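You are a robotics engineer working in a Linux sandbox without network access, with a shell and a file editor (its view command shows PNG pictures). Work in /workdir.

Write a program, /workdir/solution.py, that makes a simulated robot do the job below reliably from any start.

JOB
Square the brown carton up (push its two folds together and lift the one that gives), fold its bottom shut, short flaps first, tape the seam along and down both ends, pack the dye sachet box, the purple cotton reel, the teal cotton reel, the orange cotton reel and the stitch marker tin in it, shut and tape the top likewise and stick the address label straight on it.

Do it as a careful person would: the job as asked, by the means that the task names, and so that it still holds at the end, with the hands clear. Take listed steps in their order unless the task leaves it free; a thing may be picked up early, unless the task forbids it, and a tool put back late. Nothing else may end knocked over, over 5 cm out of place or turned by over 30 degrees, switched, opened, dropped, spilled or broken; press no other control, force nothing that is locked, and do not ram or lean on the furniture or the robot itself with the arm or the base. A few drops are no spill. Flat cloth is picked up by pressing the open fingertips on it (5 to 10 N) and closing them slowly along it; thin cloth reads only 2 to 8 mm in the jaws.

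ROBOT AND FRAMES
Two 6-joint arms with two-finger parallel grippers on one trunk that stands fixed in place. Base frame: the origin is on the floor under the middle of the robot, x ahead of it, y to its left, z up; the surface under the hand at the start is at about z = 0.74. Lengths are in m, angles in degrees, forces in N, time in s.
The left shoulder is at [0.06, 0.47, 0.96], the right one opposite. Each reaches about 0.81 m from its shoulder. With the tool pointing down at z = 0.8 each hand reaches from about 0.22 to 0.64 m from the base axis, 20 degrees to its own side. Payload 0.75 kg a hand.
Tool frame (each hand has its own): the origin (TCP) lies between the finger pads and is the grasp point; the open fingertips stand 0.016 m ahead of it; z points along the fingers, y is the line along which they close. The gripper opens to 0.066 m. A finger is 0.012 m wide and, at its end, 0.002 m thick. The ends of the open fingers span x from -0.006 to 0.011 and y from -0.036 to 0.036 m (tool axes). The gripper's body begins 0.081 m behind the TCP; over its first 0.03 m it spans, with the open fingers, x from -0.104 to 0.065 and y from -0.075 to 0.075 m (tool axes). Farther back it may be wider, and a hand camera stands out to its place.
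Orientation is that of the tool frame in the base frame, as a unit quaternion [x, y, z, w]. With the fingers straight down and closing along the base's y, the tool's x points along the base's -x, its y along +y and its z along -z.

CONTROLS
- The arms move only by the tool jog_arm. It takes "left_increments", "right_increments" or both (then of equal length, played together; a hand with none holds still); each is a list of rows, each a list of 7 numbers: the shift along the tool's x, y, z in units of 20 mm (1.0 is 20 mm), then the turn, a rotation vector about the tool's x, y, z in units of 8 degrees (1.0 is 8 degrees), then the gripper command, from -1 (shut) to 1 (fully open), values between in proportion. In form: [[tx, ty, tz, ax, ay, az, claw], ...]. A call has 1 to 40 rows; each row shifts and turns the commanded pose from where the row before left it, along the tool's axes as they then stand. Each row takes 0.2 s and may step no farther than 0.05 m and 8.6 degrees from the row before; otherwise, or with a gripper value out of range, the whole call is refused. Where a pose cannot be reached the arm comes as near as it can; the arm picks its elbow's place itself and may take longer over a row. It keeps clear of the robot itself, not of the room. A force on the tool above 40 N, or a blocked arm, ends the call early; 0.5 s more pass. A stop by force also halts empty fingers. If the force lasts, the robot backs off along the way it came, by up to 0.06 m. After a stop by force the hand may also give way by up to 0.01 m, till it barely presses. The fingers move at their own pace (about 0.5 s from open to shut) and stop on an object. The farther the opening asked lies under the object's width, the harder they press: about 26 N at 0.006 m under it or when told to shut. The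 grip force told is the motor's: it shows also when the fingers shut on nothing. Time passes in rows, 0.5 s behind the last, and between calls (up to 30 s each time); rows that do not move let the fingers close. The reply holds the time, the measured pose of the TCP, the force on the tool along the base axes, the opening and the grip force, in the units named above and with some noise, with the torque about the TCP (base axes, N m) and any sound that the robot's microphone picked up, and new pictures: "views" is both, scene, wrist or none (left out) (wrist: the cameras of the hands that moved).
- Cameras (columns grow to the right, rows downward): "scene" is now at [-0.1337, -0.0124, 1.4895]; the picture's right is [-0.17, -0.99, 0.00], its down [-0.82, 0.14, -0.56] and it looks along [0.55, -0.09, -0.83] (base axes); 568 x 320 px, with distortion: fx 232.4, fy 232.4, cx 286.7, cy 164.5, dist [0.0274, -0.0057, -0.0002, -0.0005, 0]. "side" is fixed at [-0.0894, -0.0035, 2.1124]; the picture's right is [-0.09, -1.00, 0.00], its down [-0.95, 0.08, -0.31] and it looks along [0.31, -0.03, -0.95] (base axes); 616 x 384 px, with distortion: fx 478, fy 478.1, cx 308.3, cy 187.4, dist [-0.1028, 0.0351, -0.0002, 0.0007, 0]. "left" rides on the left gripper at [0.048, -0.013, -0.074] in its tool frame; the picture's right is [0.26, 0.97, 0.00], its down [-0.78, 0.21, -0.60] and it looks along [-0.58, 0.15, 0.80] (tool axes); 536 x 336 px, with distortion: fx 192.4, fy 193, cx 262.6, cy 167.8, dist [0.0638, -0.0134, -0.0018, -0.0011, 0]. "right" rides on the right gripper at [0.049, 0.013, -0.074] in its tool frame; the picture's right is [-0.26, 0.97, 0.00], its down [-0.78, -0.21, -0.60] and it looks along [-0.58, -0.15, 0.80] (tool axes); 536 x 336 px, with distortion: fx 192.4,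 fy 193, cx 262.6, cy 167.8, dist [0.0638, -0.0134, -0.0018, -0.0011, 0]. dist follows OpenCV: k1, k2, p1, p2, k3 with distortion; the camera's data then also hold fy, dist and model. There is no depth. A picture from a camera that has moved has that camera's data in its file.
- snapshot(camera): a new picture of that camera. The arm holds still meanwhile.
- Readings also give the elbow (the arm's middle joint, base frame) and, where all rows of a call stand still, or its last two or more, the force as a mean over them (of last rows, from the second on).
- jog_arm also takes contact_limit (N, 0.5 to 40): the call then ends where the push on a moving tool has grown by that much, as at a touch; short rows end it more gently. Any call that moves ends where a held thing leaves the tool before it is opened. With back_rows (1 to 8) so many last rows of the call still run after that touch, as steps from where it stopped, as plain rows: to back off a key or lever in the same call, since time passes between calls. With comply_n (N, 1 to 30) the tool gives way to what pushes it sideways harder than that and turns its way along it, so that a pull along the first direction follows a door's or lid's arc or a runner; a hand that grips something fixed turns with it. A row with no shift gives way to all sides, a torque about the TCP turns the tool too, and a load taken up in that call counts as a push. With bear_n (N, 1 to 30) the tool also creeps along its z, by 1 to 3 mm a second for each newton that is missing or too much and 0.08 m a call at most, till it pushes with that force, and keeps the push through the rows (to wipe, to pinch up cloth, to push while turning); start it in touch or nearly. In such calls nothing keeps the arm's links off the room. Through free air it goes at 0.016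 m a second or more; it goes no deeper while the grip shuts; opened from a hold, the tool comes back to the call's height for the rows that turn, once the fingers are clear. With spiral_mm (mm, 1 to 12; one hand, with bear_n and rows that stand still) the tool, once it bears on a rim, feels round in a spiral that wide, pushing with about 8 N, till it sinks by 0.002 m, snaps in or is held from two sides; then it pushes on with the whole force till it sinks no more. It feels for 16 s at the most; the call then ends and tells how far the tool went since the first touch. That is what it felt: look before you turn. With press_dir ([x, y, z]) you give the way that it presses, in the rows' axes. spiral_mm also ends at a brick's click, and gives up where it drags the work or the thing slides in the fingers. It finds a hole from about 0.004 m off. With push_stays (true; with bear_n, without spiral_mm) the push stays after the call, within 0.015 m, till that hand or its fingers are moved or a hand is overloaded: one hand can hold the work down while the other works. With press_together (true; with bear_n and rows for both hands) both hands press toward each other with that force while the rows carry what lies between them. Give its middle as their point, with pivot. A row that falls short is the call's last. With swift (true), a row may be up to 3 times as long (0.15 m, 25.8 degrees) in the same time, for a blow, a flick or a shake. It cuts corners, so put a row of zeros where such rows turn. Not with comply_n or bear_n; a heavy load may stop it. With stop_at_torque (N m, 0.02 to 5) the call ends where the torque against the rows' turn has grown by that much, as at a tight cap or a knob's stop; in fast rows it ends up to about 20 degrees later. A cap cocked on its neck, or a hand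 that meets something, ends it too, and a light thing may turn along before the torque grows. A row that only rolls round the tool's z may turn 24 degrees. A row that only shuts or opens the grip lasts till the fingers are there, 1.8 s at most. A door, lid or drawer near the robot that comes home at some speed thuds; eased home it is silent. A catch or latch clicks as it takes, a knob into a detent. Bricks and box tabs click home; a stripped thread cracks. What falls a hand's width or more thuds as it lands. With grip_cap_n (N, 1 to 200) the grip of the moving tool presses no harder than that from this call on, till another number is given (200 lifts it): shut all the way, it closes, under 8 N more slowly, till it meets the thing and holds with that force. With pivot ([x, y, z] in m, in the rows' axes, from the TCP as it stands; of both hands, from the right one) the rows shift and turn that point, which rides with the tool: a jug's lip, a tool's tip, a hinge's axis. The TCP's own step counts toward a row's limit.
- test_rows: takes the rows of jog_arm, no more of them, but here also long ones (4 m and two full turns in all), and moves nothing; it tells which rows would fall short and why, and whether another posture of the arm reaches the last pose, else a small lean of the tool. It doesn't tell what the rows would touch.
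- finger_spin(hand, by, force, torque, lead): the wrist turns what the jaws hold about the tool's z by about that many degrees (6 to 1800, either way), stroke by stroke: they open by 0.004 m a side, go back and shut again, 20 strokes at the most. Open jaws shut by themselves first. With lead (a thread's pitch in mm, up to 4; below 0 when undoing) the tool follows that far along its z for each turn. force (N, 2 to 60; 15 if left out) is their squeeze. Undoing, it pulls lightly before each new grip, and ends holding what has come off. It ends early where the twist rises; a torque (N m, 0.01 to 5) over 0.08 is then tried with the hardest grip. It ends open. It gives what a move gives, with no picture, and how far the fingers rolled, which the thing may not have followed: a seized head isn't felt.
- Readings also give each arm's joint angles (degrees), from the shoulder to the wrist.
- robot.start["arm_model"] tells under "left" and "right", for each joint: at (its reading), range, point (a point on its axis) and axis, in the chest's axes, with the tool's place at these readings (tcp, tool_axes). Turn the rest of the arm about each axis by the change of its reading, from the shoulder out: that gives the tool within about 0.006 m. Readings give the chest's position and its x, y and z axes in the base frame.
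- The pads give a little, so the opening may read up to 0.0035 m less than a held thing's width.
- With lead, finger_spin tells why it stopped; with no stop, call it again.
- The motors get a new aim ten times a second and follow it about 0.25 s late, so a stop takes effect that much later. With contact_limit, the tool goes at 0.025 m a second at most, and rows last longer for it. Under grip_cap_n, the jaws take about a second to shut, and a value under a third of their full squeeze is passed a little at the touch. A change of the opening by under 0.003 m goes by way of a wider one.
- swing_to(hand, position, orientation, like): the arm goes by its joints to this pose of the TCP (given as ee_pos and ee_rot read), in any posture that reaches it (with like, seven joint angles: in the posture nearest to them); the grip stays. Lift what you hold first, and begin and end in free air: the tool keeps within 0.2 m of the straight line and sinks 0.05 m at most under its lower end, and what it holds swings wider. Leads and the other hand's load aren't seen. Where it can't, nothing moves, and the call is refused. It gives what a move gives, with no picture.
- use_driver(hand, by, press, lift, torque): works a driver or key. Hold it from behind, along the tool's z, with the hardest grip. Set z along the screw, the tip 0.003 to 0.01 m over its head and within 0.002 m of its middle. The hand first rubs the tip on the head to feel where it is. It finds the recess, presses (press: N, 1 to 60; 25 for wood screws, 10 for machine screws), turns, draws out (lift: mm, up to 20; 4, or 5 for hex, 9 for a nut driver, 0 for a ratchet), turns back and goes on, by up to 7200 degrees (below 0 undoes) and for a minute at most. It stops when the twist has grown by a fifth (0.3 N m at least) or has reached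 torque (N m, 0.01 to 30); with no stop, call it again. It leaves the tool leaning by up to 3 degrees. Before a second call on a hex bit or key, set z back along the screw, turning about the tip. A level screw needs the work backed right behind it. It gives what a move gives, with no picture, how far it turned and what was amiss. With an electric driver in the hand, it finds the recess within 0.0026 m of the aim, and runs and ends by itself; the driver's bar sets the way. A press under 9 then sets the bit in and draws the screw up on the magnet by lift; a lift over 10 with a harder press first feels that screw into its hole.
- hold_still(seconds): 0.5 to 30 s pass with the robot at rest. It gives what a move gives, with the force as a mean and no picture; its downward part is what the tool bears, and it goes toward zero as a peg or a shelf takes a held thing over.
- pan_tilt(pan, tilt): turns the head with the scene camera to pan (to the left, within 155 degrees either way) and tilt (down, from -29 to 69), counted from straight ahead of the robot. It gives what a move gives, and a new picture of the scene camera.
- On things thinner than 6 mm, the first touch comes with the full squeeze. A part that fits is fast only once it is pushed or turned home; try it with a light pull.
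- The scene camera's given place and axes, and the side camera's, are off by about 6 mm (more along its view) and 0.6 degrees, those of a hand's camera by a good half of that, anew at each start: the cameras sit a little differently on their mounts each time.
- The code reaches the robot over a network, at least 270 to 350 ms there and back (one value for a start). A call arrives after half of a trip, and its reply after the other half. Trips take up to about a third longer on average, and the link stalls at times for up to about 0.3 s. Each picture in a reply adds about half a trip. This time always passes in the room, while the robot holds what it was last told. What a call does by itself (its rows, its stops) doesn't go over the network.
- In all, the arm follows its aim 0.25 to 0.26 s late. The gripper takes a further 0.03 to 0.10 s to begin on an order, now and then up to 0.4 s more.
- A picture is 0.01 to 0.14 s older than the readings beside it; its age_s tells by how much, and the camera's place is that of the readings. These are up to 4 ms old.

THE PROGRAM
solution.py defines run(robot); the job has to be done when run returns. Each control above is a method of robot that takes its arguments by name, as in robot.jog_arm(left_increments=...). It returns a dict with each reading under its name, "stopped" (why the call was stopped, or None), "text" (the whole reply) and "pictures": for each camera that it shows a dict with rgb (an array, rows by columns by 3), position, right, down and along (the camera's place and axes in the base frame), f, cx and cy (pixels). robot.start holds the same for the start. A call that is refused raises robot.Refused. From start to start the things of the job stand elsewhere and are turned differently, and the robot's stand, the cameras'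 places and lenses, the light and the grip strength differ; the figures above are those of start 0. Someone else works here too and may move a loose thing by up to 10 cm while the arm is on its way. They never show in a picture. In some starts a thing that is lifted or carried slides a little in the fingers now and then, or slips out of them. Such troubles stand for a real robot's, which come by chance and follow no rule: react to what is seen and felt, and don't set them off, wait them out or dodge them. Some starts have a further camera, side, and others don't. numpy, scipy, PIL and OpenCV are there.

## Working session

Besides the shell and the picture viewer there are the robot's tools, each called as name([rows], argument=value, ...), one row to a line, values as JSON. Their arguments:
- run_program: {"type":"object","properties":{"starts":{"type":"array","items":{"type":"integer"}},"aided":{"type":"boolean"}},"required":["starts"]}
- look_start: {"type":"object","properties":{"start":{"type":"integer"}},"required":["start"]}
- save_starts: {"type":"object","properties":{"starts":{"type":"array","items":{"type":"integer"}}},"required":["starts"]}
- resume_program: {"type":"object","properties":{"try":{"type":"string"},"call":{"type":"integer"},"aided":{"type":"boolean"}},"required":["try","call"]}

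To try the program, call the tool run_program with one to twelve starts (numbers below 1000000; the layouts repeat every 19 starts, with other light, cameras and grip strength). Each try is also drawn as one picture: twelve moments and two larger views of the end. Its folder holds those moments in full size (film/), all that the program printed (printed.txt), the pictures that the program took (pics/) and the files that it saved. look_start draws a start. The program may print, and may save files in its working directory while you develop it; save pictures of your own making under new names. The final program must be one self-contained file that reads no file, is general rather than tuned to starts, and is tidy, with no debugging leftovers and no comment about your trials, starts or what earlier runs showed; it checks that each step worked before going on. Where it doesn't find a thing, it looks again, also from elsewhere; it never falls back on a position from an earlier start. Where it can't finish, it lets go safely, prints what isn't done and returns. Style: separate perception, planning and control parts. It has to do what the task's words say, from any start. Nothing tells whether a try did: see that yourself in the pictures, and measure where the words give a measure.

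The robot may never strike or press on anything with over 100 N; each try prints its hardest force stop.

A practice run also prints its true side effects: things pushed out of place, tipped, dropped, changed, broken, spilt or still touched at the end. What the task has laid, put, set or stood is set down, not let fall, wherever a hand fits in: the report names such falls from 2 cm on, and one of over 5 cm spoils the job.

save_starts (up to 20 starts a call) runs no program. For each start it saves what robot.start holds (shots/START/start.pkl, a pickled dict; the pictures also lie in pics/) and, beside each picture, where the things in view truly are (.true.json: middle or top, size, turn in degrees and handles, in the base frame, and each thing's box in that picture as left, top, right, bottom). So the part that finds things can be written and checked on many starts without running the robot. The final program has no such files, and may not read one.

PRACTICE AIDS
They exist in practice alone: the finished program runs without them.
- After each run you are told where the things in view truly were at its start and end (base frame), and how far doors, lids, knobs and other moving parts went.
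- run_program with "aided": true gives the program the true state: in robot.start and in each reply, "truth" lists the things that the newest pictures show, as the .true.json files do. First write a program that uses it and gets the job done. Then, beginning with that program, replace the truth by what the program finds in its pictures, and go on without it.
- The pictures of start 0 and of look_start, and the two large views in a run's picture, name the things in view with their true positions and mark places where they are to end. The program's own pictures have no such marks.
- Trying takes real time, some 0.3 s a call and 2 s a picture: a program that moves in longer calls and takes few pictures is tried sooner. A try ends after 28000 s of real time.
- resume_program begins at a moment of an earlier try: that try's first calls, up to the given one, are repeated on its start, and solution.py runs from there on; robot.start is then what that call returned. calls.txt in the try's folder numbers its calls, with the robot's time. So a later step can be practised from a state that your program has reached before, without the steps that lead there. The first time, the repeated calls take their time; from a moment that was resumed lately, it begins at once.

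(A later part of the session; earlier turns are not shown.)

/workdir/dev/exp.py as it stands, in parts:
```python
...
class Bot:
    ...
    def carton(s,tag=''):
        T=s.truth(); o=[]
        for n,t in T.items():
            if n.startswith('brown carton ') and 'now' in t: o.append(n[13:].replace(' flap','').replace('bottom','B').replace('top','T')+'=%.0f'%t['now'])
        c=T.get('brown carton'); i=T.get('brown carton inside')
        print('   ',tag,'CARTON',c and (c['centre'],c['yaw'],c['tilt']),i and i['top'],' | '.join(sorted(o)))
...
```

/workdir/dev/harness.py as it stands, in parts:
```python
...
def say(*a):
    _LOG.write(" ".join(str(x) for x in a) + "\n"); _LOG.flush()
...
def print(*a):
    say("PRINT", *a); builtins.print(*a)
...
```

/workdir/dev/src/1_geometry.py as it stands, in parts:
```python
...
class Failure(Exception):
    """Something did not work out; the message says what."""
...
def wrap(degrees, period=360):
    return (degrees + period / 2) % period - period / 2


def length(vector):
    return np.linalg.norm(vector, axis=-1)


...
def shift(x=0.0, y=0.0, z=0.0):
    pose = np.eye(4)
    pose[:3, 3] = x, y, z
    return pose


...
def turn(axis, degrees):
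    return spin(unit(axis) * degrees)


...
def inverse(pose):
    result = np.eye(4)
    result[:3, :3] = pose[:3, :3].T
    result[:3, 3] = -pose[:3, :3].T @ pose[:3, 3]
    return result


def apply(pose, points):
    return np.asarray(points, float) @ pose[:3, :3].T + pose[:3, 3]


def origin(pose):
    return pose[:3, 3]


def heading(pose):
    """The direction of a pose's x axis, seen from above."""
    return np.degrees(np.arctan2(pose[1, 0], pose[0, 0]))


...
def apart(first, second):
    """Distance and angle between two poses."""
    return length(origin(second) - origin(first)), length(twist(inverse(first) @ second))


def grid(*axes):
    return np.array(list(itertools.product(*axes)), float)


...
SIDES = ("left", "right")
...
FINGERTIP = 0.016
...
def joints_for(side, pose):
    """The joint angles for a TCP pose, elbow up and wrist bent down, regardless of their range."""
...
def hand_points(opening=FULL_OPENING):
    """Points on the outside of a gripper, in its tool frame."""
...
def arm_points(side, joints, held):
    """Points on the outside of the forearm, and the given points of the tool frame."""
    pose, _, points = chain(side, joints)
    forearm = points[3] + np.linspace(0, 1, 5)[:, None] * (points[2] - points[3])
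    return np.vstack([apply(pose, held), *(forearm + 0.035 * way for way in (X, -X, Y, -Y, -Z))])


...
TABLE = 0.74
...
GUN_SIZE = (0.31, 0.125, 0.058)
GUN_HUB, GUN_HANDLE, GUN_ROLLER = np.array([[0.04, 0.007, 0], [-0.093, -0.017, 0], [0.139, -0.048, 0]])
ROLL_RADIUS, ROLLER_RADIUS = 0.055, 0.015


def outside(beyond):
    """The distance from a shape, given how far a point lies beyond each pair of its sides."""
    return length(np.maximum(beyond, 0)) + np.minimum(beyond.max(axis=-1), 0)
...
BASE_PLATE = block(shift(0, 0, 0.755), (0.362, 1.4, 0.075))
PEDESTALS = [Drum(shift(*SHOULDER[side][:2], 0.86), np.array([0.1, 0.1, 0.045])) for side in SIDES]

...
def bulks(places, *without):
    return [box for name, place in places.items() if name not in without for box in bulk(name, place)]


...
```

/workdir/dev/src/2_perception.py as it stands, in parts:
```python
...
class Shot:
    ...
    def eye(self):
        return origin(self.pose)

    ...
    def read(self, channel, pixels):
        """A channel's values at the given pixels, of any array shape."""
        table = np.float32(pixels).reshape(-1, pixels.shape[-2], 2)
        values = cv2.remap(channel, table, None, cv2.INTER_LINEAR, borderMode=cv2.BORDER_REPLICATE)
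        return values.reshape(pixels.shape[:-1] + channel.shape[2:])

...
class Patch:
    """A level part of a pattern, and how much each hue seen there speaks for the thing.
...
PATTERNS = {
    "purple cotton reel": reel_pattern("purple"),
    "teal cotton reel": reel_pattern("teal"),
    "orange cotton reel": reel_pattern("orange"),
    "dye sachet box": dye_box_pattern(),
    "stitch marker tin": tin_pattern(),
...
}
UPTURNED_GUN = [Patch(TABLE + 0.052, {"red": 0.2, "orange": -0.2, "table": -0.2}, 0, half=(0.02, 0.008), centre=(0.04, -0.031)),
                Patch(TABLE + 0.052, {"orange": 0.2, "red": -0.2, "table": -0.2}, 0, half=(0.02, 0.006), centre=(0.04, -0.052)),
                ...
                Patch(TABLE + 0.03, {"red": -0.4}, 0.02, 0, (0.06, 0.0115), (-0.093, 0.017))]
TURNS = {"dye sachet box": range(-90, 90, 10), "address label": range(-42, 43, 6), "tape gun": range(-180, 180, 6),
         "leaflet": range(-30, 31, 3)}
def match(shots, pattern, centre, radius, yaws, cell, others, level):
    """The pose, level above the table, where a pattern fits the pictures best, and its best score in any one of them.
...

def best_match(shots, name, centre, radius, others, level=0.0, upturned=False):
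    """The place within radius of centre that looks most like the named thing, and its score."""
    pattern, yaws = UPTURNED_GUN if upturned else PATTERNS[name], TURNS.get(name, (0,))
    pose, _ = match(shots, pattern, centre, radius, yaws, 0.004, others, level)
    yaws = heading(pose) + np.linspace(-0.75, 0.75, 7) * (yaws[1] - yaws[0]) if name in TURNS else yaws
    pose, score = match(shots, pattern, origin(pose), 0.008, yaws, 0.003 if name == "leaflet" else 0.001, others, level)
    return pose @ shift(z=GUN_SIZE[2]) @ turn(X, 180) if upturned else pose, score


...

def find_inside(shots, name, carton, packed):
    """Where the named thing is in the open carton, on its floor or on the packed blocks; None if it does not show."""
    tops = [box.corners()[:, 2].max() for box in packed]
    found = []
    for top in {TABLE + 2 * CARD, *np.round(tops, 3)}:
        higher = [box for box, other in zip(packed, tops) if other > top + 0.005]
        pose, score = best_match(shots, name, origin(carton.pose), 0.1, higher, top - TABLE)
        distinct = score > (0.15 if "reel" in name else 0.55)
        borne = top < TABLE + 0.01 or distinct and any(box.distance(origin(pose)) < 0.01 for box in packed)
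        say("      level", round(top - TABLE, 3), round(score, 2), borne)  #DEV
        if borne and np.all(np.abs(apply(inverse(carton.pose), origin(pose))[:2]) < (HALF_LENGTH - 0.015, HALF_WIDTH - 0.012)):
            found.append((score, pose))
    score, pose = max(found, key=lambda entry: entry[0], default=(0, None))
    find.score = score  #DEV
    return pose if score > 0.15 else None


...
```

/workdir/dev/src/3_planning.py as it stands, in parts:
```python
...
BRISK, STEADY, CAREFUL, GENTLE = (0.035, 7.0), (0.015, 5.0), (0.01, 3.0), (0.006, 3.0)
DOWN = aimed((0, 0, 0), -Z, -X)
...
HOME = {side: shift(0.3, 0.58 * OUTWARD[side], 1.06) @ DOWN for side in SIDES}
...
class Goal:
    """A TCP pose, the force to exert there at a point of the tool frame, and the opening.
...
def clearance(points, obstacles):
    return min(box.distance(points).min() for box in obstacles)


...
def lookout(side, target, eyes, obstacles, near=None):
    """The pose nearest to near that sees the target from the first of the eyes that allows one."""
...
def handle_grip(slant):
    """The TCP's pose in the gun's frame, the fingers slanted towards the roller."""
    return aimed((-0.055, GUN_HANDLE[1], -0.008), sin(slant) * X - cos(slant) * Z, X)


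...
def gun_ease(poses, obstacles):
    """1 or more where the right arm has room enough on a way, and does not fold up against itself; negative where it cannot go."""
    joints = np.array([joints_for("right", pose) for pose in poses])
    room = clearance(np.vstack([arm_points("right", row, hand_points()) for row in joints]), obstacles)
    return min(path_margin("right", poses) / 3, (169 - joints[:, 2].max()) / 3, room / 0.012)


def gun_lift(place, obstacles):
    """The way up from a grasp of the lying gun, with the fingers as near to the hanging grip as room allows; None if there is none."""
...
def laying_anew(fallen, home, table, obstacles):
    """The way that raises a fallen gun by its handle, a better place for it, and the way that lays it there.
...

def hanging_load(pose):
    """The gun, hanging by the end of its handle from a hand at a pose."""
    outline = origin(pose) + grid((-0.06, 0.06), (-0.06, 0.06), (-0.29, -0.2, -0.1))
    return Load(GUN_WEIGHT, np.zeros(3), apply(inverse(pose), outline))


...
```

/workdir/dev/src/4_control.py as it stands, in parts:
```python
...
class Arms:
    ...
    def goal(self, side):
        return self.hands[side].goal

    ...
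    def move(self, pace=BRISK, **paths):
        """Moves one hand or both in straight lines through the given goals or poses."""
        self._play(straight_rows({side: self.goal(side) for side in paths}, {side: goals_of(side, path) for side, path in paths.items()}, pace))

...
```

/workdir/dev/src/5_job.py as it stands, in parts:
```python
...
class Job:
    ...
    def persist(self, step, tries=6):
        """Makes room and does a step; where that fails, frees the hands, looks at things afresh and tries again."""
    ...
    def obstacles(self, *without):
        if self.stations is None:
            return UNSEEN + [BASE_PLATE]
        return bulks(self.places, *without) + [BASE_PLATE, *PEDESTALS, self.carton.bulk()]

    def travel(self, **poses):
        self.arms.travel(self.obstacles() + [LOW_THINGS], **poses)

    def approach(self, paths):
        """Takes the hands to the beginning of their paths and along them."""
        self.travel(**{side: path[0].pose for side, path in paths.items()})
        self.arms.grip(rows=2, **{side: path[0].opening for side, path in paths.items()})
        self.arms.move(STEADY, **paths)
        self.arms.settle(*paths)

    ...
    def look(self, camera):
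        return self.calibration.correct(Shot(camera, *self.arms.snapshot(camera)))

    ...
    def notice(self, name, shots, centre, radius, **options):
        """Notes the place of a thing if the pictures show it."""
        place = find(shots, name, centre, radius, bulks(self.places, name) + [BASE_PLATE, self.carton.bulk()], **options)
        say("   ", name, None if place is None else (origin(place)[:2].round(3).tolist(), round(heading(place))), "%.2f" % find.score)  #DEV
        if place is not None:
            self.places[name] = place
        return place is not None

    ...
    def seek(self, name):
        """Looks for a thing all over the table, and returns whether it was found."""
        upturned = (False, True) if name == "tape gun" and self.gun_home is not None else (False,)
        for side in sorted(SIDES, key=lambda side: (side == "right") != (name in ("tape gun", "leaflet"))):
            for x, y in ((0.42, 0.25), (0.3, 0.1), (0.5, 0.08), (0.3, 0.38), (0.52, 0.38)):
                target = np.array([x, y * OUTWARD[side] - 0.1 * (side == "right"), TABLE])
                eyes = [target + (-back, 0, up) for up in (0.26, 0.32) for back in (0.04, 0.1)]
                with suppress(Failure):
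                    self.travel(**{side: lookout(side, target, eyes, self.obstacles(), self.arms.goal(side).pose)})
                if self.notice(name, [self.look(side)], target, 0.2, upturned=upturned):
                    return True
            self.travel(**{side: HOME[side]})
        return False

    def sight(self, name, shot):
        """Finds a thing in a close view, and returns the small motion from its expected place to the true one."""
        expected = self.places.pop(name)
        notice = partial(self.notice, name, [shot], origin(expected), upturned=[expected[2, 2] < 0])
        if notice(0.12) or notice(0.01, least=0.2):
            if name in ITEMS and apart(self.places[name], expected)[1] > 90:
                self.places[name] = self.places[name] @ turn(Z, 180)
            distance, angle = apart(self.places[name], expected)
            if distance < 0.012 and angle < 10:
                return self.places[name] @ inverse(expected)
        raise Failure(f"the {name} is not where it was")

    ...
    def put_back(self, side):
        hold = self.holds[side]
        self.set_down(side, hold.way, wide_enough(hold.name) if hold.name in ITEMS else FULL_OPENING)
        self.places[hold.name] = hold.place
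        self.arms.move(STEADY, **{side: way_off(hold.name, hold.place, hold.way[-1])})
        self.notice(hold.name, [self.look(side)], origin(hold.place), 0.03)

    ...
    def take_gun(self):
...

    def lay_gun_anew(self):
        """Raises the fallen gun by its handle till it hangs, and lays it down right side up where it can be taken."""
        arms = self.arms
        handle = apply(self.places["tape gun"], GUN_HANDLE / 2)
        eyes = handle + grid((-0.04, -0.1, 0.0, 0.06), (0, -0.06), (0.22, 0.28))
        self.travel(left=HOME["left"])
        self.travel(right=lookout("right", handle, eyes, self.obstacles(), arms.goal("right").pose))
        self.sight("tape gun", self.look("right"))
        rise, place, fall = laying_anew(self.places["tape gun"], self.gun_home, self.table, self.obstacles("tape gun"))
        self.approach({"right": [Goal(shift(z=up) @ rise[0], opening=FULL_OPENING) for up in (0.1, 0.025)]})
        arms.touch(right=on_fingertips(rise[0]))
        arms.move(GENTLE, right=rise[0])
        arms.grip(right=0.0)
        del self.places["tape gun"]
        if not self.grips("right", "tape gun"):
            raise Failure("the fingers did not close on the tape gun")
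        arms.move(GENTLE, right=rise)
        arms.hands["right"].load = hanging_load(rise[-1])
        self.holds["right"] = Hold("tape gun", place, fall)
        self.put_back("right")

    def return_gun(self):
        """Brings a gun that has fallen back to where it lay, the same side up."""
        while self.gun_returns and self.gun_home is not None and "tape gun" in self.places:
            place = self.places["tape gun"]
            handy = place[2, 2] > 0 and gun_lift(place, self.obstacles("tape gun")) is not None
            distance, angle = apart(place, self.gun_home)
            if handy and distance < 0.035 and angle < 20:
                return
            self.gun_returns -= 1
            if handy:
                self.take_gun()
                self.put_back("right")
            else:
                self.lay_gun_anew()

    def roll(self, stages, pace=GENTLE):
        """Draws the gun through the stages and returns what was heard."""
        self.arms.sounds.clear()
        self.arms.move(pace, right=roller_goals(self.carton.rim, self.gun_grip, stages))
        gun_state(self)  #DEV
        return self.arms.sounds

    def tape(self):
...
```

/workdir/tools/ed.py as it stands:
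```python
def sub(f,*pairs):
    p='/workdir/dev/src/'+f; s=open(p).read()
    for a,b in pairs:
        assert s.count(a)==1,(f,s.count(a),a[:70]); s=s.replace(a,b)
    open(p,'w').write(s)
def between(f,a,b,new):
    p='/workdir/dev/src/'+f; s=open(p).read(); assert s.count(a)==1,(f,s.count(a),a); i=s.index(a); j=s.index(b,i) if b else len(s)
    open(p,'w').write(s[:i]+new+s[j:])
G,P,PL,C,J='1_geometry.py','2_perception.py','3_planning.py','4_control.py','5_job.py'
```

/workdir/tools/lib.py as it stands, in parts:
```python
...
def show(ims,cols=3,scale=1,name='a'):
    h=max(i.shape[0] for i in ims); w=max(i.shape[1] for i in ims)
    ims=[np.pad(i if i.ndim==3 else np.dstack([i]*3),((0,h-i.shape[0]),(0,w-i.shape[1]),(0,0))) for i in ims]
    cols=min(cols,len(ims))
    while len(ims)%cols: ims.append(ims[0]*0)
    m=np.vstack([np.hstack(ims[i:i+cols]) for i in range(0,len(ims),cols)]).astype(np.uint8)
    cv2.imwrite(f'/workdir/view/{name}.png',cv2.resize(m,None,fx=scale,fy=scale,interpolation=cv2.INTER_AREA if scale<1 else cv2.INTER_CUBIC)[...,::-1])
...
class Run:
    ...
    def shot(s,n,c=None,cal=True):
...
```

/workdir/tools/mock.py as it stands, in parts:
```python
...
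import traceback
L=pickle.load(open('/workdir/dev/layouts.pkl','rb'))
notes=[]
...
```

```bash
cd /workdir && cat > /tmp/e.py <<'E'
exec(open('tools/ed.py').read())
sub(G,("ROLL_RADIUS, ROLLER_RADIUS = 0.055, 0.015\n","""ROLL_RADIUS, ROLLER_RADIUS = 0.055, 0.015
# A gun that has fallen may lie upside down, or stand on its roll and its handle's end.
UPSIDE_DOWN = shift(z=GUN_SIZE[2]) @ turn(X, 180)
ON_EDGE = shift(0, -GUN_SIZE[2] / 2, 0.049) @ turn(Y, -20.7) @ turn(X, -90)
"""))
between(P,"UPTURNED_GUN = [","TURNS = {",'''FALLEN_GUN = [
    (UPSIDE_DOWN, [Patch(TABLE + 0.052, {"red": 0.2, "orange": -0.2, "table": -0.2}, 0, half=(0.02, 0.008), centre=(0.04, -0.031)),
                   Patch(TABLE + 0.052, {"orange": 0.2, "red": -0.2, "table": -0.2}, 0, half=(0.02, 0.006), centre=(0.04, -0.052)),
                   Patch(TABLE + 0.055, {"red": -0.6, "orange": -0.6}, 0, half=(0.05, 0.025), centre=(0.025, 0.01)),
                   Patch(TABLE + 0.03, {"red": 0.6, "table": -0.4}, 0, half=(0.06, 0.0115), centre=(-0.093, 0.017)),
                   Patch(TABLE + 0.03, {"red": -0.4}, 0.02, 0, (0.06, 0.0115), (-0.093, 0.017))]),
    (ON_EDGE, [Patch(TABLE + 0.1, {"orange": 0.6, "red": -0.6, "table": -0.4}, 0, half=(0.035, 0.022), centre=(0.03, 0)),
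               Patch(TABLE + 0.1, {"orange": -0.3}, 0, half=(0.035, 0.008), centre=(0.03, -0.038)),
               Patch(TABLE + 0.04, {"red": 0.6, "table": -0.4}, 0, half=(0.05, 0.014), centre=(-0.1, 0)),
               Patch(TABLE + 0.04, {"red": -0.4}, 0.02, 0.002, (0.05, 0.016), (-0.1, 0))]),
]
''')
between(P,"def best_match(","def find_inside(",'''def best_match(shots, name, pattern, centre, radius, others, level=0.0):
    """The place within radius of centre that looks most like a pattern of the named thing, and its score."""
    yaws = TURNS.get(name, (0,))
    pose, _ = match(shots, pattern, centre, radius, yaws, 0.004, others, level)
    yaws = heading(pose) + np.linspace(-0.75, 0.75, 7) * (yaws[1] - yaws[0]) if name in TURNS else yaws
    return match(shots, pattern, origin(pose), 0.008, yaws, 0.003 if name == "leaflet" else 0.001, others, level)


def find(shots, name, centre, radius, others=(), least=0.35, fallen=False):
    """Where the named thing is within radius of centre, among the blocks of other things; None if it does not show.

    A fallen tape gun may rest in any of its ways.
    """
    place = None
    find.score, find.scores = 0, []  #DEV
    for rest, pattern in [(np.eye(4), PATTERNS[name])] + FALLEN_GUN * fallen:
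        pose, score = best_match(shots, name, pattern, centre, radius, others)
        find.score = max(find.score, score); find.scores.append(round(float(score), 2))  #DEV
        if score > least:
            place, least = pose @ rest, score
    return place


''')
sub(P,("best_match(shots, name, origin(carton.pose), 0.1,","best_match(shots, name, PATTERNS[name], origin(carton.pose), 0.1,"))
E
python3 /tmp/e.py; cat > /tmp/b.py <<'E'
exec(open('tools/lib.py').read())
for s in ['113_start%d'%k for k in (228,229,237,238,243,246,230)]+['091_start4','096','108_start219']:
    R=Run(s); seen=[]
    for n,e in R.log.items():
        g=[t for t in e['r'].get('truth',[]) if t['name']=='red tape gun']
        if 'right' not in e['pics'] or not g or g[0]['centre'][2]>0.8 or n<150: continue
        g=g[0]; sh=R.shot(n,'right'); c=np.array(g['centre'])
        if any(length(sh.eye-x)<0.02 and t==g['tilt'] for x,t in seen) or length((sh.eye-c)[:2])>0.25: continue
        seen.append((sh.eye,g['tilt']))
        t=time.time(); p=find([sh],'tape gun',c,0.12,[],fallen=True)
        print(s,n,'tilt',g['tilt'],'eye',(sh.eye-c).round(2),find.scores,None if p is None else (round(np.degrees(np.arccos(p[2,2]))),((apply(p,0.029*Z)-c)*1000).round(),round(wrap(heading(p)-g['yaw']))),round(time.time()-t,1))
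E
python3 /tmp/b.py
```

```text
113_start228 193 tilt 0 eye [-0.03 -0.04  0.23] [0.84, 0.27, 0.4] (0, array([-9.,  1.,  0.]), 2) 4.2
113_start228 195 tilt 0 eye [-0.07 -0.04  0.13] [0.73, 0.31, 0.42] (0, array([-6.,  0.,  0.]), 0) 4.2
113_start228 220 tilt 90 eye [-0.08  0.13  0.21] [0.23, 0.34, 0.61] (90, array([-13.,  12.,  -1.]), 1) 4.2
113_start228 225 tilt 90 eye [-0.2   0.    0.21] [0.53, 0.41, 0.89] (90, array([-21.,  11.,   0.]), 2) 4.4
113_start228 227 tilt 90 eye [ 0.03 -0.02  0.21] [0.13, 0.27, 1.02] (90, array([-10.,  10.,   0.]), 1) 4.7
113_start229 266 tilt 0 eye [ 0.03 -0.02  0.22] [0.37, 0.41, 0.41] (90, array([ 33., -15.,  20.]), 0) 4.6
113_start229 268 tilt 0 eye [-0.   -0.03  0.12] [0.37, 0.53, 0.4] (180, array([ 20., -34.,   0.]), 0) 4.4
113_start229 294 tilt 90 eye [-0.09  0.09  0.21] [0.16, 0.33, 0.48] (90, array([-25.,  16.,   0.]), 0) 4.8
113_start229 299 tilt 90 eye [-0.22 -0.03  0.21] [0.39, 0.4, 0.53] (90, array([-31.,   2.,   0.]), 0) 4.9
113_start229 301 tilt 90 eye [ 0.03 -0.01  0.21] [0.11, 0.17, 1.05] (90, array([-9.,  2.,  0.]), 0) 5.0
113_start229 319 tilt 90 eye [-0.   -0.03  0.21] [0.27, 0.34, 0.66] (90, array([-13.,   4.,   0.]), 0) 5.0
113_start229 322 tilt 90 eye [ 0.06 -0.09  0.23] [0.22, 0.29, 0.68] (90, array([-4., -7.,  0.]), 1) 4.7
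113_start229 332 tilt 90 eye [ 0.08 -0.1   0.23] [0.31, 0.45, 0.62] (90, array([-2., -4.,  0.]), 0) 4.4
113_start237 153 tilt 0 eye [ 0.03 -0.02  0.22] [0.5, 0.28, 0.41] (0, array([-6.,  2.,  0.]), 0) 4.5
113_start237 155 tilt 0 eye [-0.01 -0.03  0.12] [0.4, 0.54, 0.41] (180, array([ 11., -32.,   0.]), -1) 4.6
113_start237 180 tilt 90 eye [-0.04  0.16  0.22] [0.29, 0.2, 0.85] (90, array([-6., 20.,  0.]), 0) 4.8
113_start237 185 tilt 90 eye [-0.16  0.03  0.22] [0.42, 0.28, 0.85] (90, array([ 5., 22.,  0.]), -3) 4.8
113_start237 187 tilt 90 eye [ 0.02 -0.03  0.21] [0.13, 0.16, 1.0] (90, array([-4., 12.,  0.]), 0) 4.7
113_start238 186 tilt 0 eye [-0.03 -0.03  0.24] [0.71, 0.32, 0.39] (0, array([-8.,  0.,  0.]), 0) 4.6
113_start238 188 tilt 0 eye [-0.07 -0.04  0.13] [0.72, 0.3, 0.4] (0, array([-7., -2.,  0.]), -1) 4.6
113_start238 213 tilt 90 eye [-0.11  0.15  0.22] [0.02, 0.15, 0.27] None 4.4
113_start238 218 tilt 90 eye [-0.23  0.03  0.22] [0.32, 0.35, 0.75] (90, array([-24.,  10.,   0.]), 0) 4.4
113_start238 221 tilt 90 eye [-0.03 -0.05  0.23] [0.39, 0.43, 0.89] (90, array([-12.,  21.,   0.]), -4) 4.7
113_start238 231 tilt 90 eye [-0.05 -0.03  0.23] [0.26, 0.34, 0.84] (90, array([-11.,   6.,   0.]), 0) 4.5
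113_start243 170 tilt 90 eye [-0.01  0.04  0.23] [0.02, 0.16, 0.59] (90, array([-28.,  63.,   0.]), -2) 4.6
113_start243 179 tilt 90 eye [-0.09  0.12  0.21] [0.12, 0.29, 0.41] (90, array([-4., 29.,  0.]), -6) 4.4
113_start243 184 tilt 90 eye [-0.21 -0.01  0.21] [0.55, 0.43, 0.59] (90, array([-23.,  12.,   0.]), 2) 4.6
113_start243 186 tilt 90 eye [ 0.02 -0.03  0.21] [0.13, 0.17, 1.02] (90, array([-8., 13.,  0.]), 0) 4.6
113_start246 196 tilt 0 eye [ 0.02 -0.03  0.22] [0.6, 0.38, 0.42] (0, array([-5., -3.,  0.]), 0) 4.5
113_start246 198 tilt 0 eye [-0.02 -0.04  0.12] [0.41, 0.52, 0.4] (180, array([  3., -36.,   0.]), 0) 4.6
113_start246 228 tilt 90 eye [-0.14  0.08  0.21] [0.21, 0.36, 0.91] (90, array([-14.,   9.,   0.]), -1) 4.5
113_start246 231 tilt 90 eye [-0.02 -0.04  0.23] [0.23, 0.34, 1.0] (90, array([-9.,  6.,  0.]), -2) 4.7
113_start246 268 tilt 90 eye [-0.05 -0.05  0.21] [0.16, 0.33, 0.83] (90, array([-17.,  -6.,  -1.]), -2) 4.6
113_start230 159 tilt 0 eye [ 0.02 -0.02  0.22] [0.45, 0.36, 0.39] (0, array([-3.,  2.,  0.]), 0) 4.4
113_start230 161 tilt 0 eye [-0.02 -0.03  0.12] [0.38, 0.53, 0.4] (180, array([  7., -30.,   0.]), 0) 4.3
113_start230 186 tilt 0 eye [-0.07  0.22  0.23] [0.63, 0.35, 0.43] (0, array([-1.,  4.,  0.]), 1) 4.4
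113_start230 188 tilt 0 eye [0.04 0.05 0.23] [0.83, 0.32, 0.33] (0, array([-1.,  1.,  0.]), 0) 4.4
113_start230 199 tilt 0 eye [ 0.03 -0.03  0.22] [0.62, 0.32, 0.33] (0, array([-1., -1.,  0.]), 0) 4.4
113_start230 201 tilt 0 eye [ 0.04 -0.07  0.12] [0.59, 0.42, 0.37] (0, array([ 0., -3.,  0.]), 0) 4.6
113_start230 262 tilt 0 eye [-0.02 -0.04  0.23] [0.78, 0.26, 0.39] (0, array([-7.,  2.,  0.]), 2) 4.4
113_start230 264 tilt 0 eye [-0.06 -0.06  0.13] [0.69, 0.32, 0.43] (0, array([-5.,  1.,  0.]), 0) 4.3
113_start230 302 tilt 90 eye [-0.06  0.03  0.18] [0.15, 0.29, 0.52] (90, array([41., 25.,  3.]), 172) 4.3
113_start230 316 tilt 90 eye [0.02 0.23 0.21] [0.22, 0.35, 0.62] (90, array([48., 54.,  3.]), 27) 4.4
113_start230 321 tilt 90 eye [-0.11  0.1   0.21] [0.28, 0.62, 1.11] (90, array([6., 4., 3.]), -8) 4.6
113_start230 324 tilt 90 eye [-0.09 -0.01  0.23] [0.19, 0.31, 0.97] (90, array([1., 4., 3.]), -2) 4.5
113_start230 344 tilt 90 eye [-0.06  0.01  0.23] [0.16, 0.27, 1.14] (90, array([7., 6., 3.]), -2) 4.4
091_start4 230 tilt 0 eye [-0.02 -0.02  0.24] [0.81, 0.27, 0.38] (0, array([2., 9., 0.]), 0) 4.5
091_start4 232 tilt 0 eye [-0.07 -0.03  0.14] [0.74, 0.28, 0.38] (0, array([ 3., 10.,  0.]), 0) 4.5
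091_start4 474 tilt 176 eye [-0.04  0.08  0.25] [0.02, 0.09, 0.04] None 4.4
091_start4 477 tilt 176 eye [0.04 0.04 0.24] [0.26, 0.65, 0.27] (180, array([1., 2., 2.]), 0) 4.4
091_start4 483 tilt 176 eye [-0.08 -0.1   0.24] [0.1, 0.4, 0.32] (180, array([2., 3., 2.]), 0) 4.5
091_start4 485 tilt 176 eye [ 0.15 -0.1   0.24] [0.36, 0.7, 0.41] (180, array([1., 0., 2.]), 6) 4.8
096 559 tilt 176 eye [-0.04  0.08  0.25] [0.02, 0.09, 0.04] None 4.7
096 562 tilt 176 eye [0.04 0.03 0.24] [0.27, 0.64, 0.27] (180, array([2., 2., 2.]), -1) 4.8
096 565 tilt 176 eye [-0.08 -0.03  0.25] [0.32, 0.82, 0.34] (180, array([4., 5., 2.]), 0) 4.9
096 582 tilt 0 eye [-0.17  0.    0.2 ] [0.71, 0.35, 0.47] (0, array([8., 7., 0.]), 2) 4.8
108_start219 185 tilt 0 eye [-0.03 -0.04  0.23] [0.76, 0.27, 0.38] (0, array([-10.,  -2.,   0.]), 0) 5.1
108_start219 187 tilt 0 eye [-0.07 -0.05  0.13] [0.72, 0.3, 0.41] (0, array([-8., -3.,  0.]), -1) 4.5
108_start219 234 tilt 0 eye [-0.19  0.09  0.23] [0.6, 0.54, 0.59] (0, array([-4., -9.,  0.]), 4) 4.5
```

```bash
cd /workdir && cat > /tmp/e.py <<'E'
exec(open('tools/ed.py').read())
sub(J,("""        upturned = (False, True) if name == "tape gun" and self.gun_home is not None else (False,)\n""","""        fallen = name == "tape gun" and self.gun_home is not None\n"""),
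 ("target, 0.2, upturned=upturned)","target, 0.2, fallen=fallen)"),
 (", origin(expected), upturned=[expected[2, 2] < 0])",", origin(expected))"),
 ('''round(heading(place))), "%.2f" % find.score)''','''round(heading(place))), *find.scores)'''))
between(J,"    def lay_gun_anew(self):","        self.approach({\"right\": [Goal(shift(z=up) @ rise[0]",'''    def inspect_gun(self):
        """Looks at the fallen gun from above, and returns its place."""
        middle, shots = np.append(origin(self.places["tape gun"])[:2], TABLE), []
        self.travel(left=HOME["left"])
        for aside in (0.04, -0.04):
            eyes = middle + grid((-0.05, -0.1, 0.03), (aside,), (0.26, 0.31))
            self.travel(right=lookout("right", middle, eyes, self.obstacles(), self.arms.goal("right").pose))
            shots.append(self.look("right"))
        del self.places["tape gun"]
        if not self.notice("tape gun", shots, middle, 0.16, fallen=True):
            raise Failure("the tape gun is not where it was")
        return self.places["tape gun"]

    def lay_gun_anew(self):
        """Raises the fallen gun by its handle till it hangs, and lays it down right side up where it can be taken."""
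        arms = self.arms
        rise, place, fall = laying_anew(self.places["tape gun"], self.gun_home, self.table, self.obstacles("tape gun"))
''')
between(J,"    def return_gun(self):","    def roll(self",'''    def return_gun(self):
        """Brings a gun that has fallen back to where it lay, the same side up."""
        def handy(place):
            return place[2, 2] > 0.5 and gun_lift(place, self.obstacles("tape gun")) is not None

        while self.gun_returns and self.gun_home is not None and "tape gun" in self.places:
            distance, angle = apart(self.places["tape gun"], self.gun_home)
            if distance < 0.035 and angle < 20 and handy(self.places["tape gun"]):
                return
            self.gun_returns -= 1
            place = self.inspect_gun()
            if handy(place):
                self.take_gun()
                self.put_back("right")
            elif abs(place[2, 2]) > 0.5:
                self.lay_gun_anew()
            else:
                way = tipping_over(place, self.obstacles("tape gun"))
                self.approach({"right": way[:2]})
                self.arms.move(GENTLE, right=way[2:])

''')
sub(PL,("def hanging_load(pose):",'''def tipping_over(standing, obstacles):
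    """The goals that tip over a gun which stands on its edge, to a side where it has room to lie."""
    level = standing @ inverse(ON_EDGE)

    def way(side, hand, tilt):
        fingers = turn(X, side * tilt) @ turn(Z, hand) @ DOWN @ shift(z=-FINGERTIP)
        return [level @ shift(0.03, side * across, up) @ fingers
                for across, up in ((-0.065, 0.19), (-0.065, 0.085), (-0.03, 0.085), (0.04, 0.1), (0.02, 0.19))]

    def merit(option):
        lying = apply(level, grid(np.linspace(-0.15, 0.13, 8), option[0] * np.linspace(0.03, 0.18, 4), (0.03,)))
        return min(gun_ease(way(*option), obstacles), 1) + min(clearance(lying, obstacles) / 0.02, 0.5) - 0.1 * option[0]

    return [Goal(pose, opening=0.04) for pose in way(*max(grid((-1, 1), (90, -90), (20, 0, 35)), key=merit))]


def hanging_load(pose):'''))
E
python3 /tmp/e.py; cat > /tmp/b.py <<'E'
exec(open('tools/lib.py').read())
L=pickle.load(open('dev/layouts.pkl','rb'))
def report():
  for k,(places,table,bed) in sorted(L.items()):
    g=places['tape gun']; obs=bulks(places,'tape gun')+[BASE_PLATE,*PEDESTALS]
    w=gun_lift(g,obs)
    if w is None: print(k,None); continue
    def sl(p): return round(np.degrees(np.arccos(-p[2,2])))
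    j=[joints_for('right',p) for p in w]
    print(k,origin(g)[:2].round(3),round(heading(g)),'slants',[sl(p) for p in w],'askew',round(wrap(heading(w[0])-heading(g@handle_grip(sl(w[0]))))),'ped',[int(1000*clearance(arm_points('right',x,hand_points()),[P0])) for x in j],'j3',round(max(x[2] for x in j)))
P0=PEDESTALS[1]
report()
PEDESTALS=[replace(p,half=p.half+(0.015,0.015,0.01)) for p in PEDESTALS]; print(); report()
E
python3 /tmp/b.py
```

```text
Traceback (most recent call last):
  File "/tmp/b.py", line 12, in <module>
    report()
    ~~~~~~^^
  File "/tmp/b.py", line 4, in report
    for k,(places,table,bed) in sorted(L.items()):
          ^^^^^^^^^^^^^^^^^^
ValueError: too many values to unpack (expected 3)
```

```bash
cd /workdir && python3 -c "
import pickle;L=pickle.load(open('dev/layouts.pkl','rb'));v=L[0];print(type(v),len(v),[type(x) for x in v], v.keys() if hasattr(v,'keys') else '')"; sed -i 's/for k,(places,table,bed) in sorted(L.items()):/for k,v in sorted(L.items()):\n    places=v["places"]/' /tmp/b.py; python3 /tmp/b.py
```

```text
<class 'dict'> 4 [<class 'str'>, <class 'str'>, <class 'str'>, <class 'str'>] dict_keys(['bed', 'places', 'table', 'stations'])
0 [ 0.494 -0.582] 11 slants [44, 44, 44, 44, 44] askew 0 ped [158, 159, 161, 161, 169] j3 132
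1 [ 0.365 -0.38 ] 15 slants [5, 16, 22, 38, 44] askew 10 ped [45, 24, 27, 17, 30] j3 160
2 [ 0.379 -0.482] 14 slants [5, 27, 38, 44, 44] askew 0 ped [59, 27, 19, 17, 45] j3 159
3 [ 0.372 -0.639] 9 slants [15, 19, 40, 44, 44] askew 0 ped [128, 126, 116, 117, 128] j3 142
4 [ 0.456 -0.598] 4 slants [44, 44, 44, 44, 44] askew 0 ped [118, 119, 120, 120, 131] j3 141
5 [ 0.441 -0.659] 16 slants [44, 44, 44, 44, 44] askew 0 ped [184, 188, 189, 192, 203] j3 126
6 [ 0.401 -0.555] 0 slants [25, 36, 44, 44, 44] askew 0 ped [56, 46, 42, 42, 66] j3 157
7 [ 0.405 -0.522] 12 slants [35, 35, 44, 44, 44] askew 5 ped [71, 71, 68, 68, 85] j3 152
8 [ 0.404 -0.451] 7 slants [25, 39, 44, 44, 44] askew 14 ped [48, 37, 34, 34, 61] j3 158
9 [ 0.373 -0.457] 10 slants [5, 16, 22, 38, 44] askew 0 ped [44, 23, 27, 17, 29] j3 160
10 [ 0.42  -0.579] 10 slants [44, 44, 44, 44, 44] askew 0 ped [93, 95, 99, 99, 111] j3 146
11 [ 0.444 -0.564] 18 slants [44, 44, 44, 44, 44] askew 0 ped [123, 125, 130, 130, 140] j3 139
12 [ 0.364 -0.534] 2 slants [5, 22, 27, 38, 44] askew 0 ped [49, 22, 18, 18, 35] j3 158
13 [ 0.379 -0.695] 12 slants [44, 44, 44, 44, 44] askew 0 ped [162, 162, 162, 166, 183] j3 129
14 [ 0.41  -0.522] -2 slants [25, 39, 44, 44, 44] askew 10 ped [55, 43, 41, 41, 65] j3 157
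15 [ 0.479 -0.466] 7 slants [44, 44, 44, 44, 44] askew 0 ped [97, 97, 97, 97, 110] j3 146
16 [ 0.347 -0.665] 24 slants [44, 44, 44, 44, 44] askew 0 ped [140, 140, 140, 145, 159] j3 129
17 [ 0.456 -0.578] -5 slants [44, 44, 44, 44, 44] askew 0 ped [96, 92, 92, 92, 105] j3 147
18 [ 0.379 -0.533] 15 slants [15, 27, 40, 44, 44] askew 0 ped [71, 61, 55, 54, 72] j3 153

0 [ 0.494 -0.582] 11 slants [44, 44, 44, 44, 44] askew 0 ped [158, 159, 161, 161, 169] j3 132
1 [ 0.365 -0.38 ] 15 slants [5, 11, 16, 27, 38] askew 10 ped [45, 35, 36, 28, 40] j3 154
2 [ 0.379 -0.482] 14 slants [5, 27, 27, 33, 44] askew 0 ped [59, 27, 29, 40, 45] j3 154
3 [ 0.372 -0.639] 9 slants [15, 19, 40, 44, 44] askew 0 ped [128, 126, 116, 117, 128] j3 142
4 [ 0.456 -0.598] 4 slants [44, 44, 44, 44, 44] askew 0 ped [118, 119, 120, 120, 131] j3 141
5 [ 0.441 -0.659] 16 slants [44, 44, 44, 44, 44] askew 0 ped [184, 188, 189, 192, 203] j3 126
6 [ 0.401 -0.555] 0 slants [25, 36, 44, 44, 44] askew 0 ped [56, 46, 42, 42, 66] j3 157
7 [ 0.405 -0.522] 12 slants [35, 35, 44, 44, 44] askew 5 ped [71, 71, 68, 68, 85] j3 152
8 [ 0.404 -0.451] 7 slants [25, 39, 44, 44, 44] askew 14 ped [48, 37, 34, 34, 61] j3 158
9 [ 0.373 -0.457] 10 slants [5, 11, 16, 22, 44] askew 0 ped [44, 34, 35, 37, 29] j3 158
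10 [ 0.42  -0.579] 10 slants [44, 44, 44, 44, 44] askew 0 ped [93, 95, 99, 99, 111] j3 146
11 [ 0.444 -0.564] 18 slants [44, 44, 44, 44, 44] askew 0 ped [123, 125, 130, 130, 140] j3 139
12 [ 0.364 -0.534] 2 slants [5, 16, 16, 33, 44] askew 0 ped [49, 30, 40, 30, 35] j3 156
13 [ 0.379 -0.695] 12 slants [44, 44, 44, 44, 44] askew 0 ped [162, 162, 162, 166, 183] j3 129
14 [ 0.41  -0.522] -2 slants [25, 39, 44, 44, 44] askew 10 ped [55, 43, 41, 41, 65] j3 157
15 [ 0.479 -0.466] 7 slants [44, 44, 44, 44, 44] askew 0 ped [97, 97, 97, 97, 110] j3 146
16 [ 0.347 -0.665] 24 slants [44, 44, 44, 44, 44] askew 0 ped [140, 140, 140, 145, 159] j3 129
17 [ 0.456 -0.578] -5 slants [44, 44, 44, 44, 44] askew 0 ped [96, 92, 92, 92, 105] j3 147
18 [ 0.379 -0.533] 15 slants [15, 27, 40, 44, 44] askew 0 ped [71, 61, 55, 54, 72] j3 153
```

```bash
cd /workdir && python3 - <<'E'
exec(open('tools/ed.py').read())
sub(G,("np.array([0.1, 0.1, 0.045])) for side in SIDES]","np.array([0.115, 0.115, 0.055])) for side in SIDES]"))
E
cat dev/harness.py | cut -c1-220; cat tools/mk.py; for s in 228 229 237 238 243 246 230; do tail -n 2 runs/113_start$s/log.txt | cut -c1-150; done
```

```text
# ---- development harness (not part of the final program) ----
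import pickle, base64, traceback, sys, time as _time, builtins
np.set_printoptions(precision=4, suppress=True, linewidth=220)
_LOG = open("log.txt", "w")
def say(*a):
    _LOG.write(" ".join(str(x) for x in a) + "\n"); _LOG.flush()
def _pack(o):
    if isinstance(o, (_Rec,)): return None
    if isinstance(o, dict): return {k: _pack(v) for k, v in o.items() if k != "pictures"}
    if isinstance(o, (list, tuple, set)): return type(o)(_pack(v) for v in o)
    if type(o).__name__ in globals() and hasattr(o, "__dict__"): return {"__c": type(o).__name__, "d": _pack(vars(o))}
    return o
def _unpack(o):
    if isinstance(o, dict) and "__c" in o:
        x = object.__new__(globals()[o["__c"]]); x.__dict__.update(_unpack(o["d"])); return x
    if isinstance(o, dict): return {k: _unpack(v) for k, v in o.items()}
    if isinstance(o, (list, tuple, set)): return type(o)(_unpack(v) for v in o)
    return o
def _carton(T):
    o = [n[13:].replace(" flap", "").replace("bottom", "B").replace("top", "T").replace(" wall", "W").replace("front", "f").replace("back", "b").replace("left", "l").replace("right", "r").replace(" ", "") + "=%.0f" % t["
    c, i = T.get("brown carton"), T.get("brown carton inside")
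    return (f"in {i['top']} yaw {i['yaw']} " if i else "") + (f"tilt {c['tilt']} " if c else "") + " ".join(sorted(o))
class _Rec:
    def __init__(s, robot, n):
        s.robot, s.start, s.Refused, s.n, s.log, s.job, s.last = robot, robot.start, robot.Refused, n, [], None, robot.start
    def __getattr__(s, name):
        def call(**kw):
            if WATCH and name == "jog_arm": kw.setdefault("views", WATCH)
            s.n += 1
            try: r = getattr(s.robot, name)(**kw)
            except s.Refused as e: say(s.n, "REFUSED", name, e); raise
            s.last = r
            f = sys._getframe(1); where = []
            while f and len(where) < 2:
                if not f.f_code.co_qualname.startswith(("Arms", "run", "_", "<")) and "<" not in f.f_code.co_name: where.append(f"{f.f_code.co_name}:{f.f_lineno}")
                f = f.f_back
            pics = {c: dict(p, rgb=cv2.imencode(".png", p["rgb"])[1].tobytes()) for c, p in (r.get("pictures") or {}).items()}
            job = s.job
            s.log.append(dict(n=s.n, name=name, where=where, r={k: v for k, v in r.items() if k != "pictures"}, pics=pics,
                              cal=job and _pack(job.calibration), goal=job and {h: _pack(job.arms.goal(h)) for h in SIDES}))
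            if ("survey" in str(where) or where[0].startswith("travel") or name == "snapshot" and not WATCH) and not r.get("stopped") and "out of reach" not in r["text"]: return r
            line = f"{s.n} t{r.get('time_s',0):.0f} {where[0] if where else ''} {name[:4]}"
            if name == "snapshot": line += " " + kw["camera"]
            for h in SIDES:
                if job and (h + "_increments" in kw or kw.get("hand") == h):
                    job.arms.reading = r; p, g = job.arms.pose(h), job.arms.goal(h).pose
                    line += f" | {h[0]} {np.round(origin(p), 3)} e{np.round((origin(p) - origin(g)) * 1000).astype(int)} r{apart(p, g)[1]:.1f}"
                    if job.arms.goal(h).push.any(): line += f" F{np.round(r[h + '_wrist_force']).astype(int)} T{length(r[h + '_wrist_torque']):.2f}"
                    if job.arms.goal(h).opening < 0.065: line += f" o{r[h + '_opening']:.4f}"
            say(line)
            for l in r["text"].split("\n"):
                if not l.startswith(("time_s", "left_", "right_", "chest", "head", "left joints", "right joints", "stops so")) and l.strip() and l not in ("stopped: None", "taken"): say("    TEXT", l[:200])
            T = {t["name"]: t for t in r.get("truth", [])}
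            if pics and T and "survey" not in str(where) and _carton(T) not in ("", getattr(s, "_said", None)): s._said = _carton(T); say("      TRUE", s._said)
            return r
        call.__name__ = name
        return call
def print(*a):
    say("PRINT", *a); builtins.print(*a)
def run(robot):
    state = _unpack(pickle.loads(base64.b64decode(STATE))) if STATE else None
    rec = _Rec(robot, state["n"] if state else 0); marks = rec.marks = {}
    if state:
        job = state["job"]; job.arms.robot = rec; job.arms.reading = robot.start
        for k, v in vars(Job(rec)).items(): job.__dict__.setdefault(k, v)
    else: job = Job(rec)
    rec.job = job
    try:
        for k, (name, step) in enumerate(job.steps() + [("end", lambda: None)]):
            if state and k < {n: i for i, (n, _) in enumerate(job.steps())}.get(state["name"], 1 if state["k"] < 3 else 99): continue
            marks[k] = dict(k=k, n=rec.n, name=name, job=_pack(job))
            if k >= STOP: break
            say(f"== {k} {name} (call {rec.n})"); job.persist(step, TRIES)
        if "extra" in globals():
            extra(job); marks[99] = dict(k=99, n=rec.n, name="extra", job=_pack(job))
    except Exception as e:
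        say("EXC", type(e).__name__, str(e)[:130], "@", " ".join(f"{x.name}:{x.lineno}" for x in traceback.extract_tb(e.__traceback__)[2:]))
    finally:
        pickle.dump(dict(log=rec.log, marks=marks, job=_pack(job)), open("log.pkl", "wb"))
def gun_state(job):
    if not job.arms.robot.start.get("truth"): return say("   >>", job.arms.sounds)
    job.look("right"); g = {t["name"]: t for t in job.arms.robot.last.get("truth", [])}.get("red tape gun")
    if not g: return say("   >>", job.arms.sounds)
    d = np.array(g["handles"][0]) - g["centre"]; G0 = job.arms.pose("right") @ inverse(job.gun_grip)
    def res(x):
        G = spin(x) @ G0
        return np.r_[(G[:3, :3] @ [-0.0934, -0.017, 0] - d) * 1000, np.degrees(np.arccos(np.clip(G[2, 2], -1, 1))) - g["tilt"], wrap(heading(G) - g["yaw"]) * np.hypot(G[0, 0], G[1, 0]) * 0.5]
    G = spin(least_squares(res, np.zeros(3) + 0.1).x) @ G0; G[:3, 3] = np.array(g["centre"])
    i = {t["name"]: t for t in job.arms.robot.last.get("truth", [])}.get("brown carton inside")
    L = inverse(job.carton.rim) @ G; B = inverse(job.carton.rim) @ G0
    say("   >> roller", np.round(apply(L, GUN_ROLLER) * 1000).astype(int), "believed", np.round(apply(B, GUN_ROLLER) * 1000).astype(int), "lean %.0f" % np.degrees(np.arctan2(L[0, 0], -L[2, 0])), job.arms.sounds)
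# mk.py [final] [stop=N] [watch=scene|both] [from=RUN:STEP] [extra=file] -> solution.py
import sys,glob,pickle,base64,py_compile
o=dict(a.split('=') if '=' in a else (a,1) for a in sys.argv[1:])
src=''.join(open(f).read() for f in sorted(glob.glob('/workdir/dev/src/[1-5]_*.py')))
if 'final' in o: src=''.join(l for l in src.splitlines(True) if '#DEV' not in l)
else:
    st=None
    if 'from' in o:
        r,k=o['from'].split(':'); run=glob.glob(f'/workdir/runs/{r}*')[0]; D=pickle.load(open(run+'/log.pkl','rb')); m=dict(k=99,n=D['log'][-1]['n'],name='end',job=D['job']) if k=='end' else D['marks'][int(k)]
        st=base64.b64encode(pickle.dumps(m)).decode(); print('resume',run.split('/')[-1],'call',m['n'],'step',m['name'])
    src+=open('/workdir/dev/harness.py').read()+f"\nSTOP={o.get('stop',99)}\nTRIES={o.get('tries',6)}\nWATCH={o.get('watch')!r}\nSTATE={st!r}\n"
    if 'extra' in o: src+=open(o['extra']).read()
open('/workdir/solution.py','w').write(src); py_compile.compile('/workdir/solution.py',doraise=True)
    tape gun None 0.13
EXC Failure the tape gun is not where it was @ persist:2104 return_gun:2558 take_gun:2511 sight:2239
    tape gun ([0.636, -0.572], -32) 0.44
EXC Failure the tape gun is not where it was @ persist:2104 return_gun:2561 lay_gun_anew:2534 sight:2239
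    tape gun None 0.13
EXC Failure the tape gun is not where it was @ persist:2104 return_gun:2558 take_gun:2511 sight:2239
    tape gun ([0.447, -0.487], 150) 0.43
EXC Failure the tape gun is not where it was @ persist:2104 return_gun:2561 lay_gun_anew:2534 sight:2239
    tape gun None 0.11
EXC Failure the tape gun is not where it was @ persist:2104 return_gun:2558 take_gun:2511 sight:2239
    tape gun None 0.04
AFTER ([0.532, -0.436, 0.79], -166.0, 90) home [ 0.375 -0.554] 15
379 t867 lay_gun_anew:2537 swin | r [ 0.29  -0.646  0.781] e[0 0 0] r0.1
EXC Failure stopped in row 5 (right hand): the force on the tool passed its limit at 49 N (the readings are from after the stop) @ persist:2104 return
```

```bash
cd /workdir && cat > dev/x_edge.py <<'E'
def _true_gun(job):
    T={}
    for c in ("right","scene"):
        job.look(c); T.update({t["name"]:t for t in job.arms.robot.last.get("truth",[])})
    g=T.get("red tape gun"); return g and (g["centre"],g["yaw"],g["tilt"])
def extra(job):
    job.gun_returns=8; job.places.pop("tape gun",None); done=[]
    def step():
        if not done: done.append(1); raise Failure("injected")
    job.persist(step); say("AFTER",_true_gun(job),"home",origin(job.gun_home)[:2].round(3),round(heading(job.gun_home)))
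E
python3 tools/mk.py from=113_start228:end extra=dev/x_edge.py
```

```text
resume 113_start228 call 291 step end
```

resume_program(try="113_start228", call=291, aided=true)

```text
start 228: the program ran to its end; ended at 858 s after 74 calls; force stops 0; side effects: none; picture: runs/114_start228/film.png
truly, at the start (base frame, m): brown carton middle [0.423, -0.14, 0.742], turned -93.0 degrees; dye sachet box middle [0.375, 0.277, 0.755], turned 152.0 degrees; brown carton inside top [0.378, -0.138, 0.818], turned -93.0 degrees; purple cotton reel middle [0.33, 0.113, 0.761], turned -58.0 degrees; teal cotton reel middle [0.291, 0.198, 0.761], turned 88.0 degrees; orange cotton reel middle [0.391, 0.032, 0.761], turned 100.0 degrees; stitch marker tin middle [0.533, 0.047, 0.753], turned 99.0 degrees; address label middle [0.478, 0.156, 0.815], turned -92.0 degrees; brown carton left bottom flap middle [0.34, -0.1, 0.748], turned to 0.0 degrees (shut 90.0, open 0.0); brown carton front bottom flap middle [0.334, -0.135, 0.742], turned to 0.0 degrees (shut 90.0, open 0.0); brown carton left wall middle [0.425, -0.105, 0.748], turned to 2.0 degrees (shut 90.0, open 0.0); brown carton back bottom flap middle [0.326, -0.285, 0.751], turned to 0.0 degrees (shut 90.0, open 0.0); brown carton back wall middle [0.415, -0.29, 0.751], turned to 178.0 degrees (shut 90.0, open 0.0); brown carton left top flap middle [0.51, -0.11, 0.748], turned to 0.0 degrees (shut 90.0, open 0.0); brown carton front top flap middle [0.512, -0.145, 0.742], turned to 0.0 degrees (shut 90.0, open 0.0); brown carton back top flap middle [0.503, -0.295, 0.751], turned to 0.0 degrees (shut 90.0, open 0.0)
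truly, at the end (base frame, m): brown carton middle [0.292, -0.164, 0.866], turned -37.0 degrees; dye sachet box middle [0.375, 0.277, 0.755], turned 152.0 degrees; purple cotton reel middle [0.388, 0.176, 0.761], turned -10.0 degrees; teal cotton reel middle [0.291, 0.198, 0.761], turned 88.0 degrees; orange cotton reel middle [0.476, 0.282, 0.761], turned 55.0 degrees; stitch marker tin middle [0.567, 0.284, 0.753], turned 70.0 degrees; address label middle [0.478, 0.156, 0.815], turned -92.0 degrees; red tape gun middle [0.508, -0.588, 0.769], turned 11.0 degrees; leaflet middle [0.649, -0.241, 0.873], turned -90.0 degrees
truly, parts that move: brown carton left bottom flap turns from 90 (shut) to 0 (open) degrees: 0 at the start, 0 to 172 on the way, 103.3 at the end; brown carton front bottom flap turns from 90 (shut) to 0 (open) degrees: 0 at the start, -1.1 to 89.5 on the way, 44.6 at the end; brown carton left wall turns from 90 (shut) to 0 (open) degrees: 2 at the start, 2 to 135 on the way, 87.4 at the end; brown carton back bottom flap turns from 90 (shut) to 0 (open) degrees: 0 at the start, -1.2 to 90.7 on the way, 45.9 at the end; brown carton back wall turns from 90 (shut) to 0 (open) degrees: 178 at the start, 45 to 178 on the way, 92.6 at the end; brown carton left top flap turns from 90 (shut) to 0 (open) degrees: 0 at the start, 0 to 0 on the way, 0 at the end; brown carton front top flap turns from 90 (shut) to 0 (open) degrees: 0 at the start, -1.2 to 3.4 on the way, 1.5 at the end; brown carton back top flap turns from 90 (shut) to 0 (open) degrees: 0 at the start, -1.1 to 2.8 on the way, 0.1 at the end
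Trying again: injected.
```

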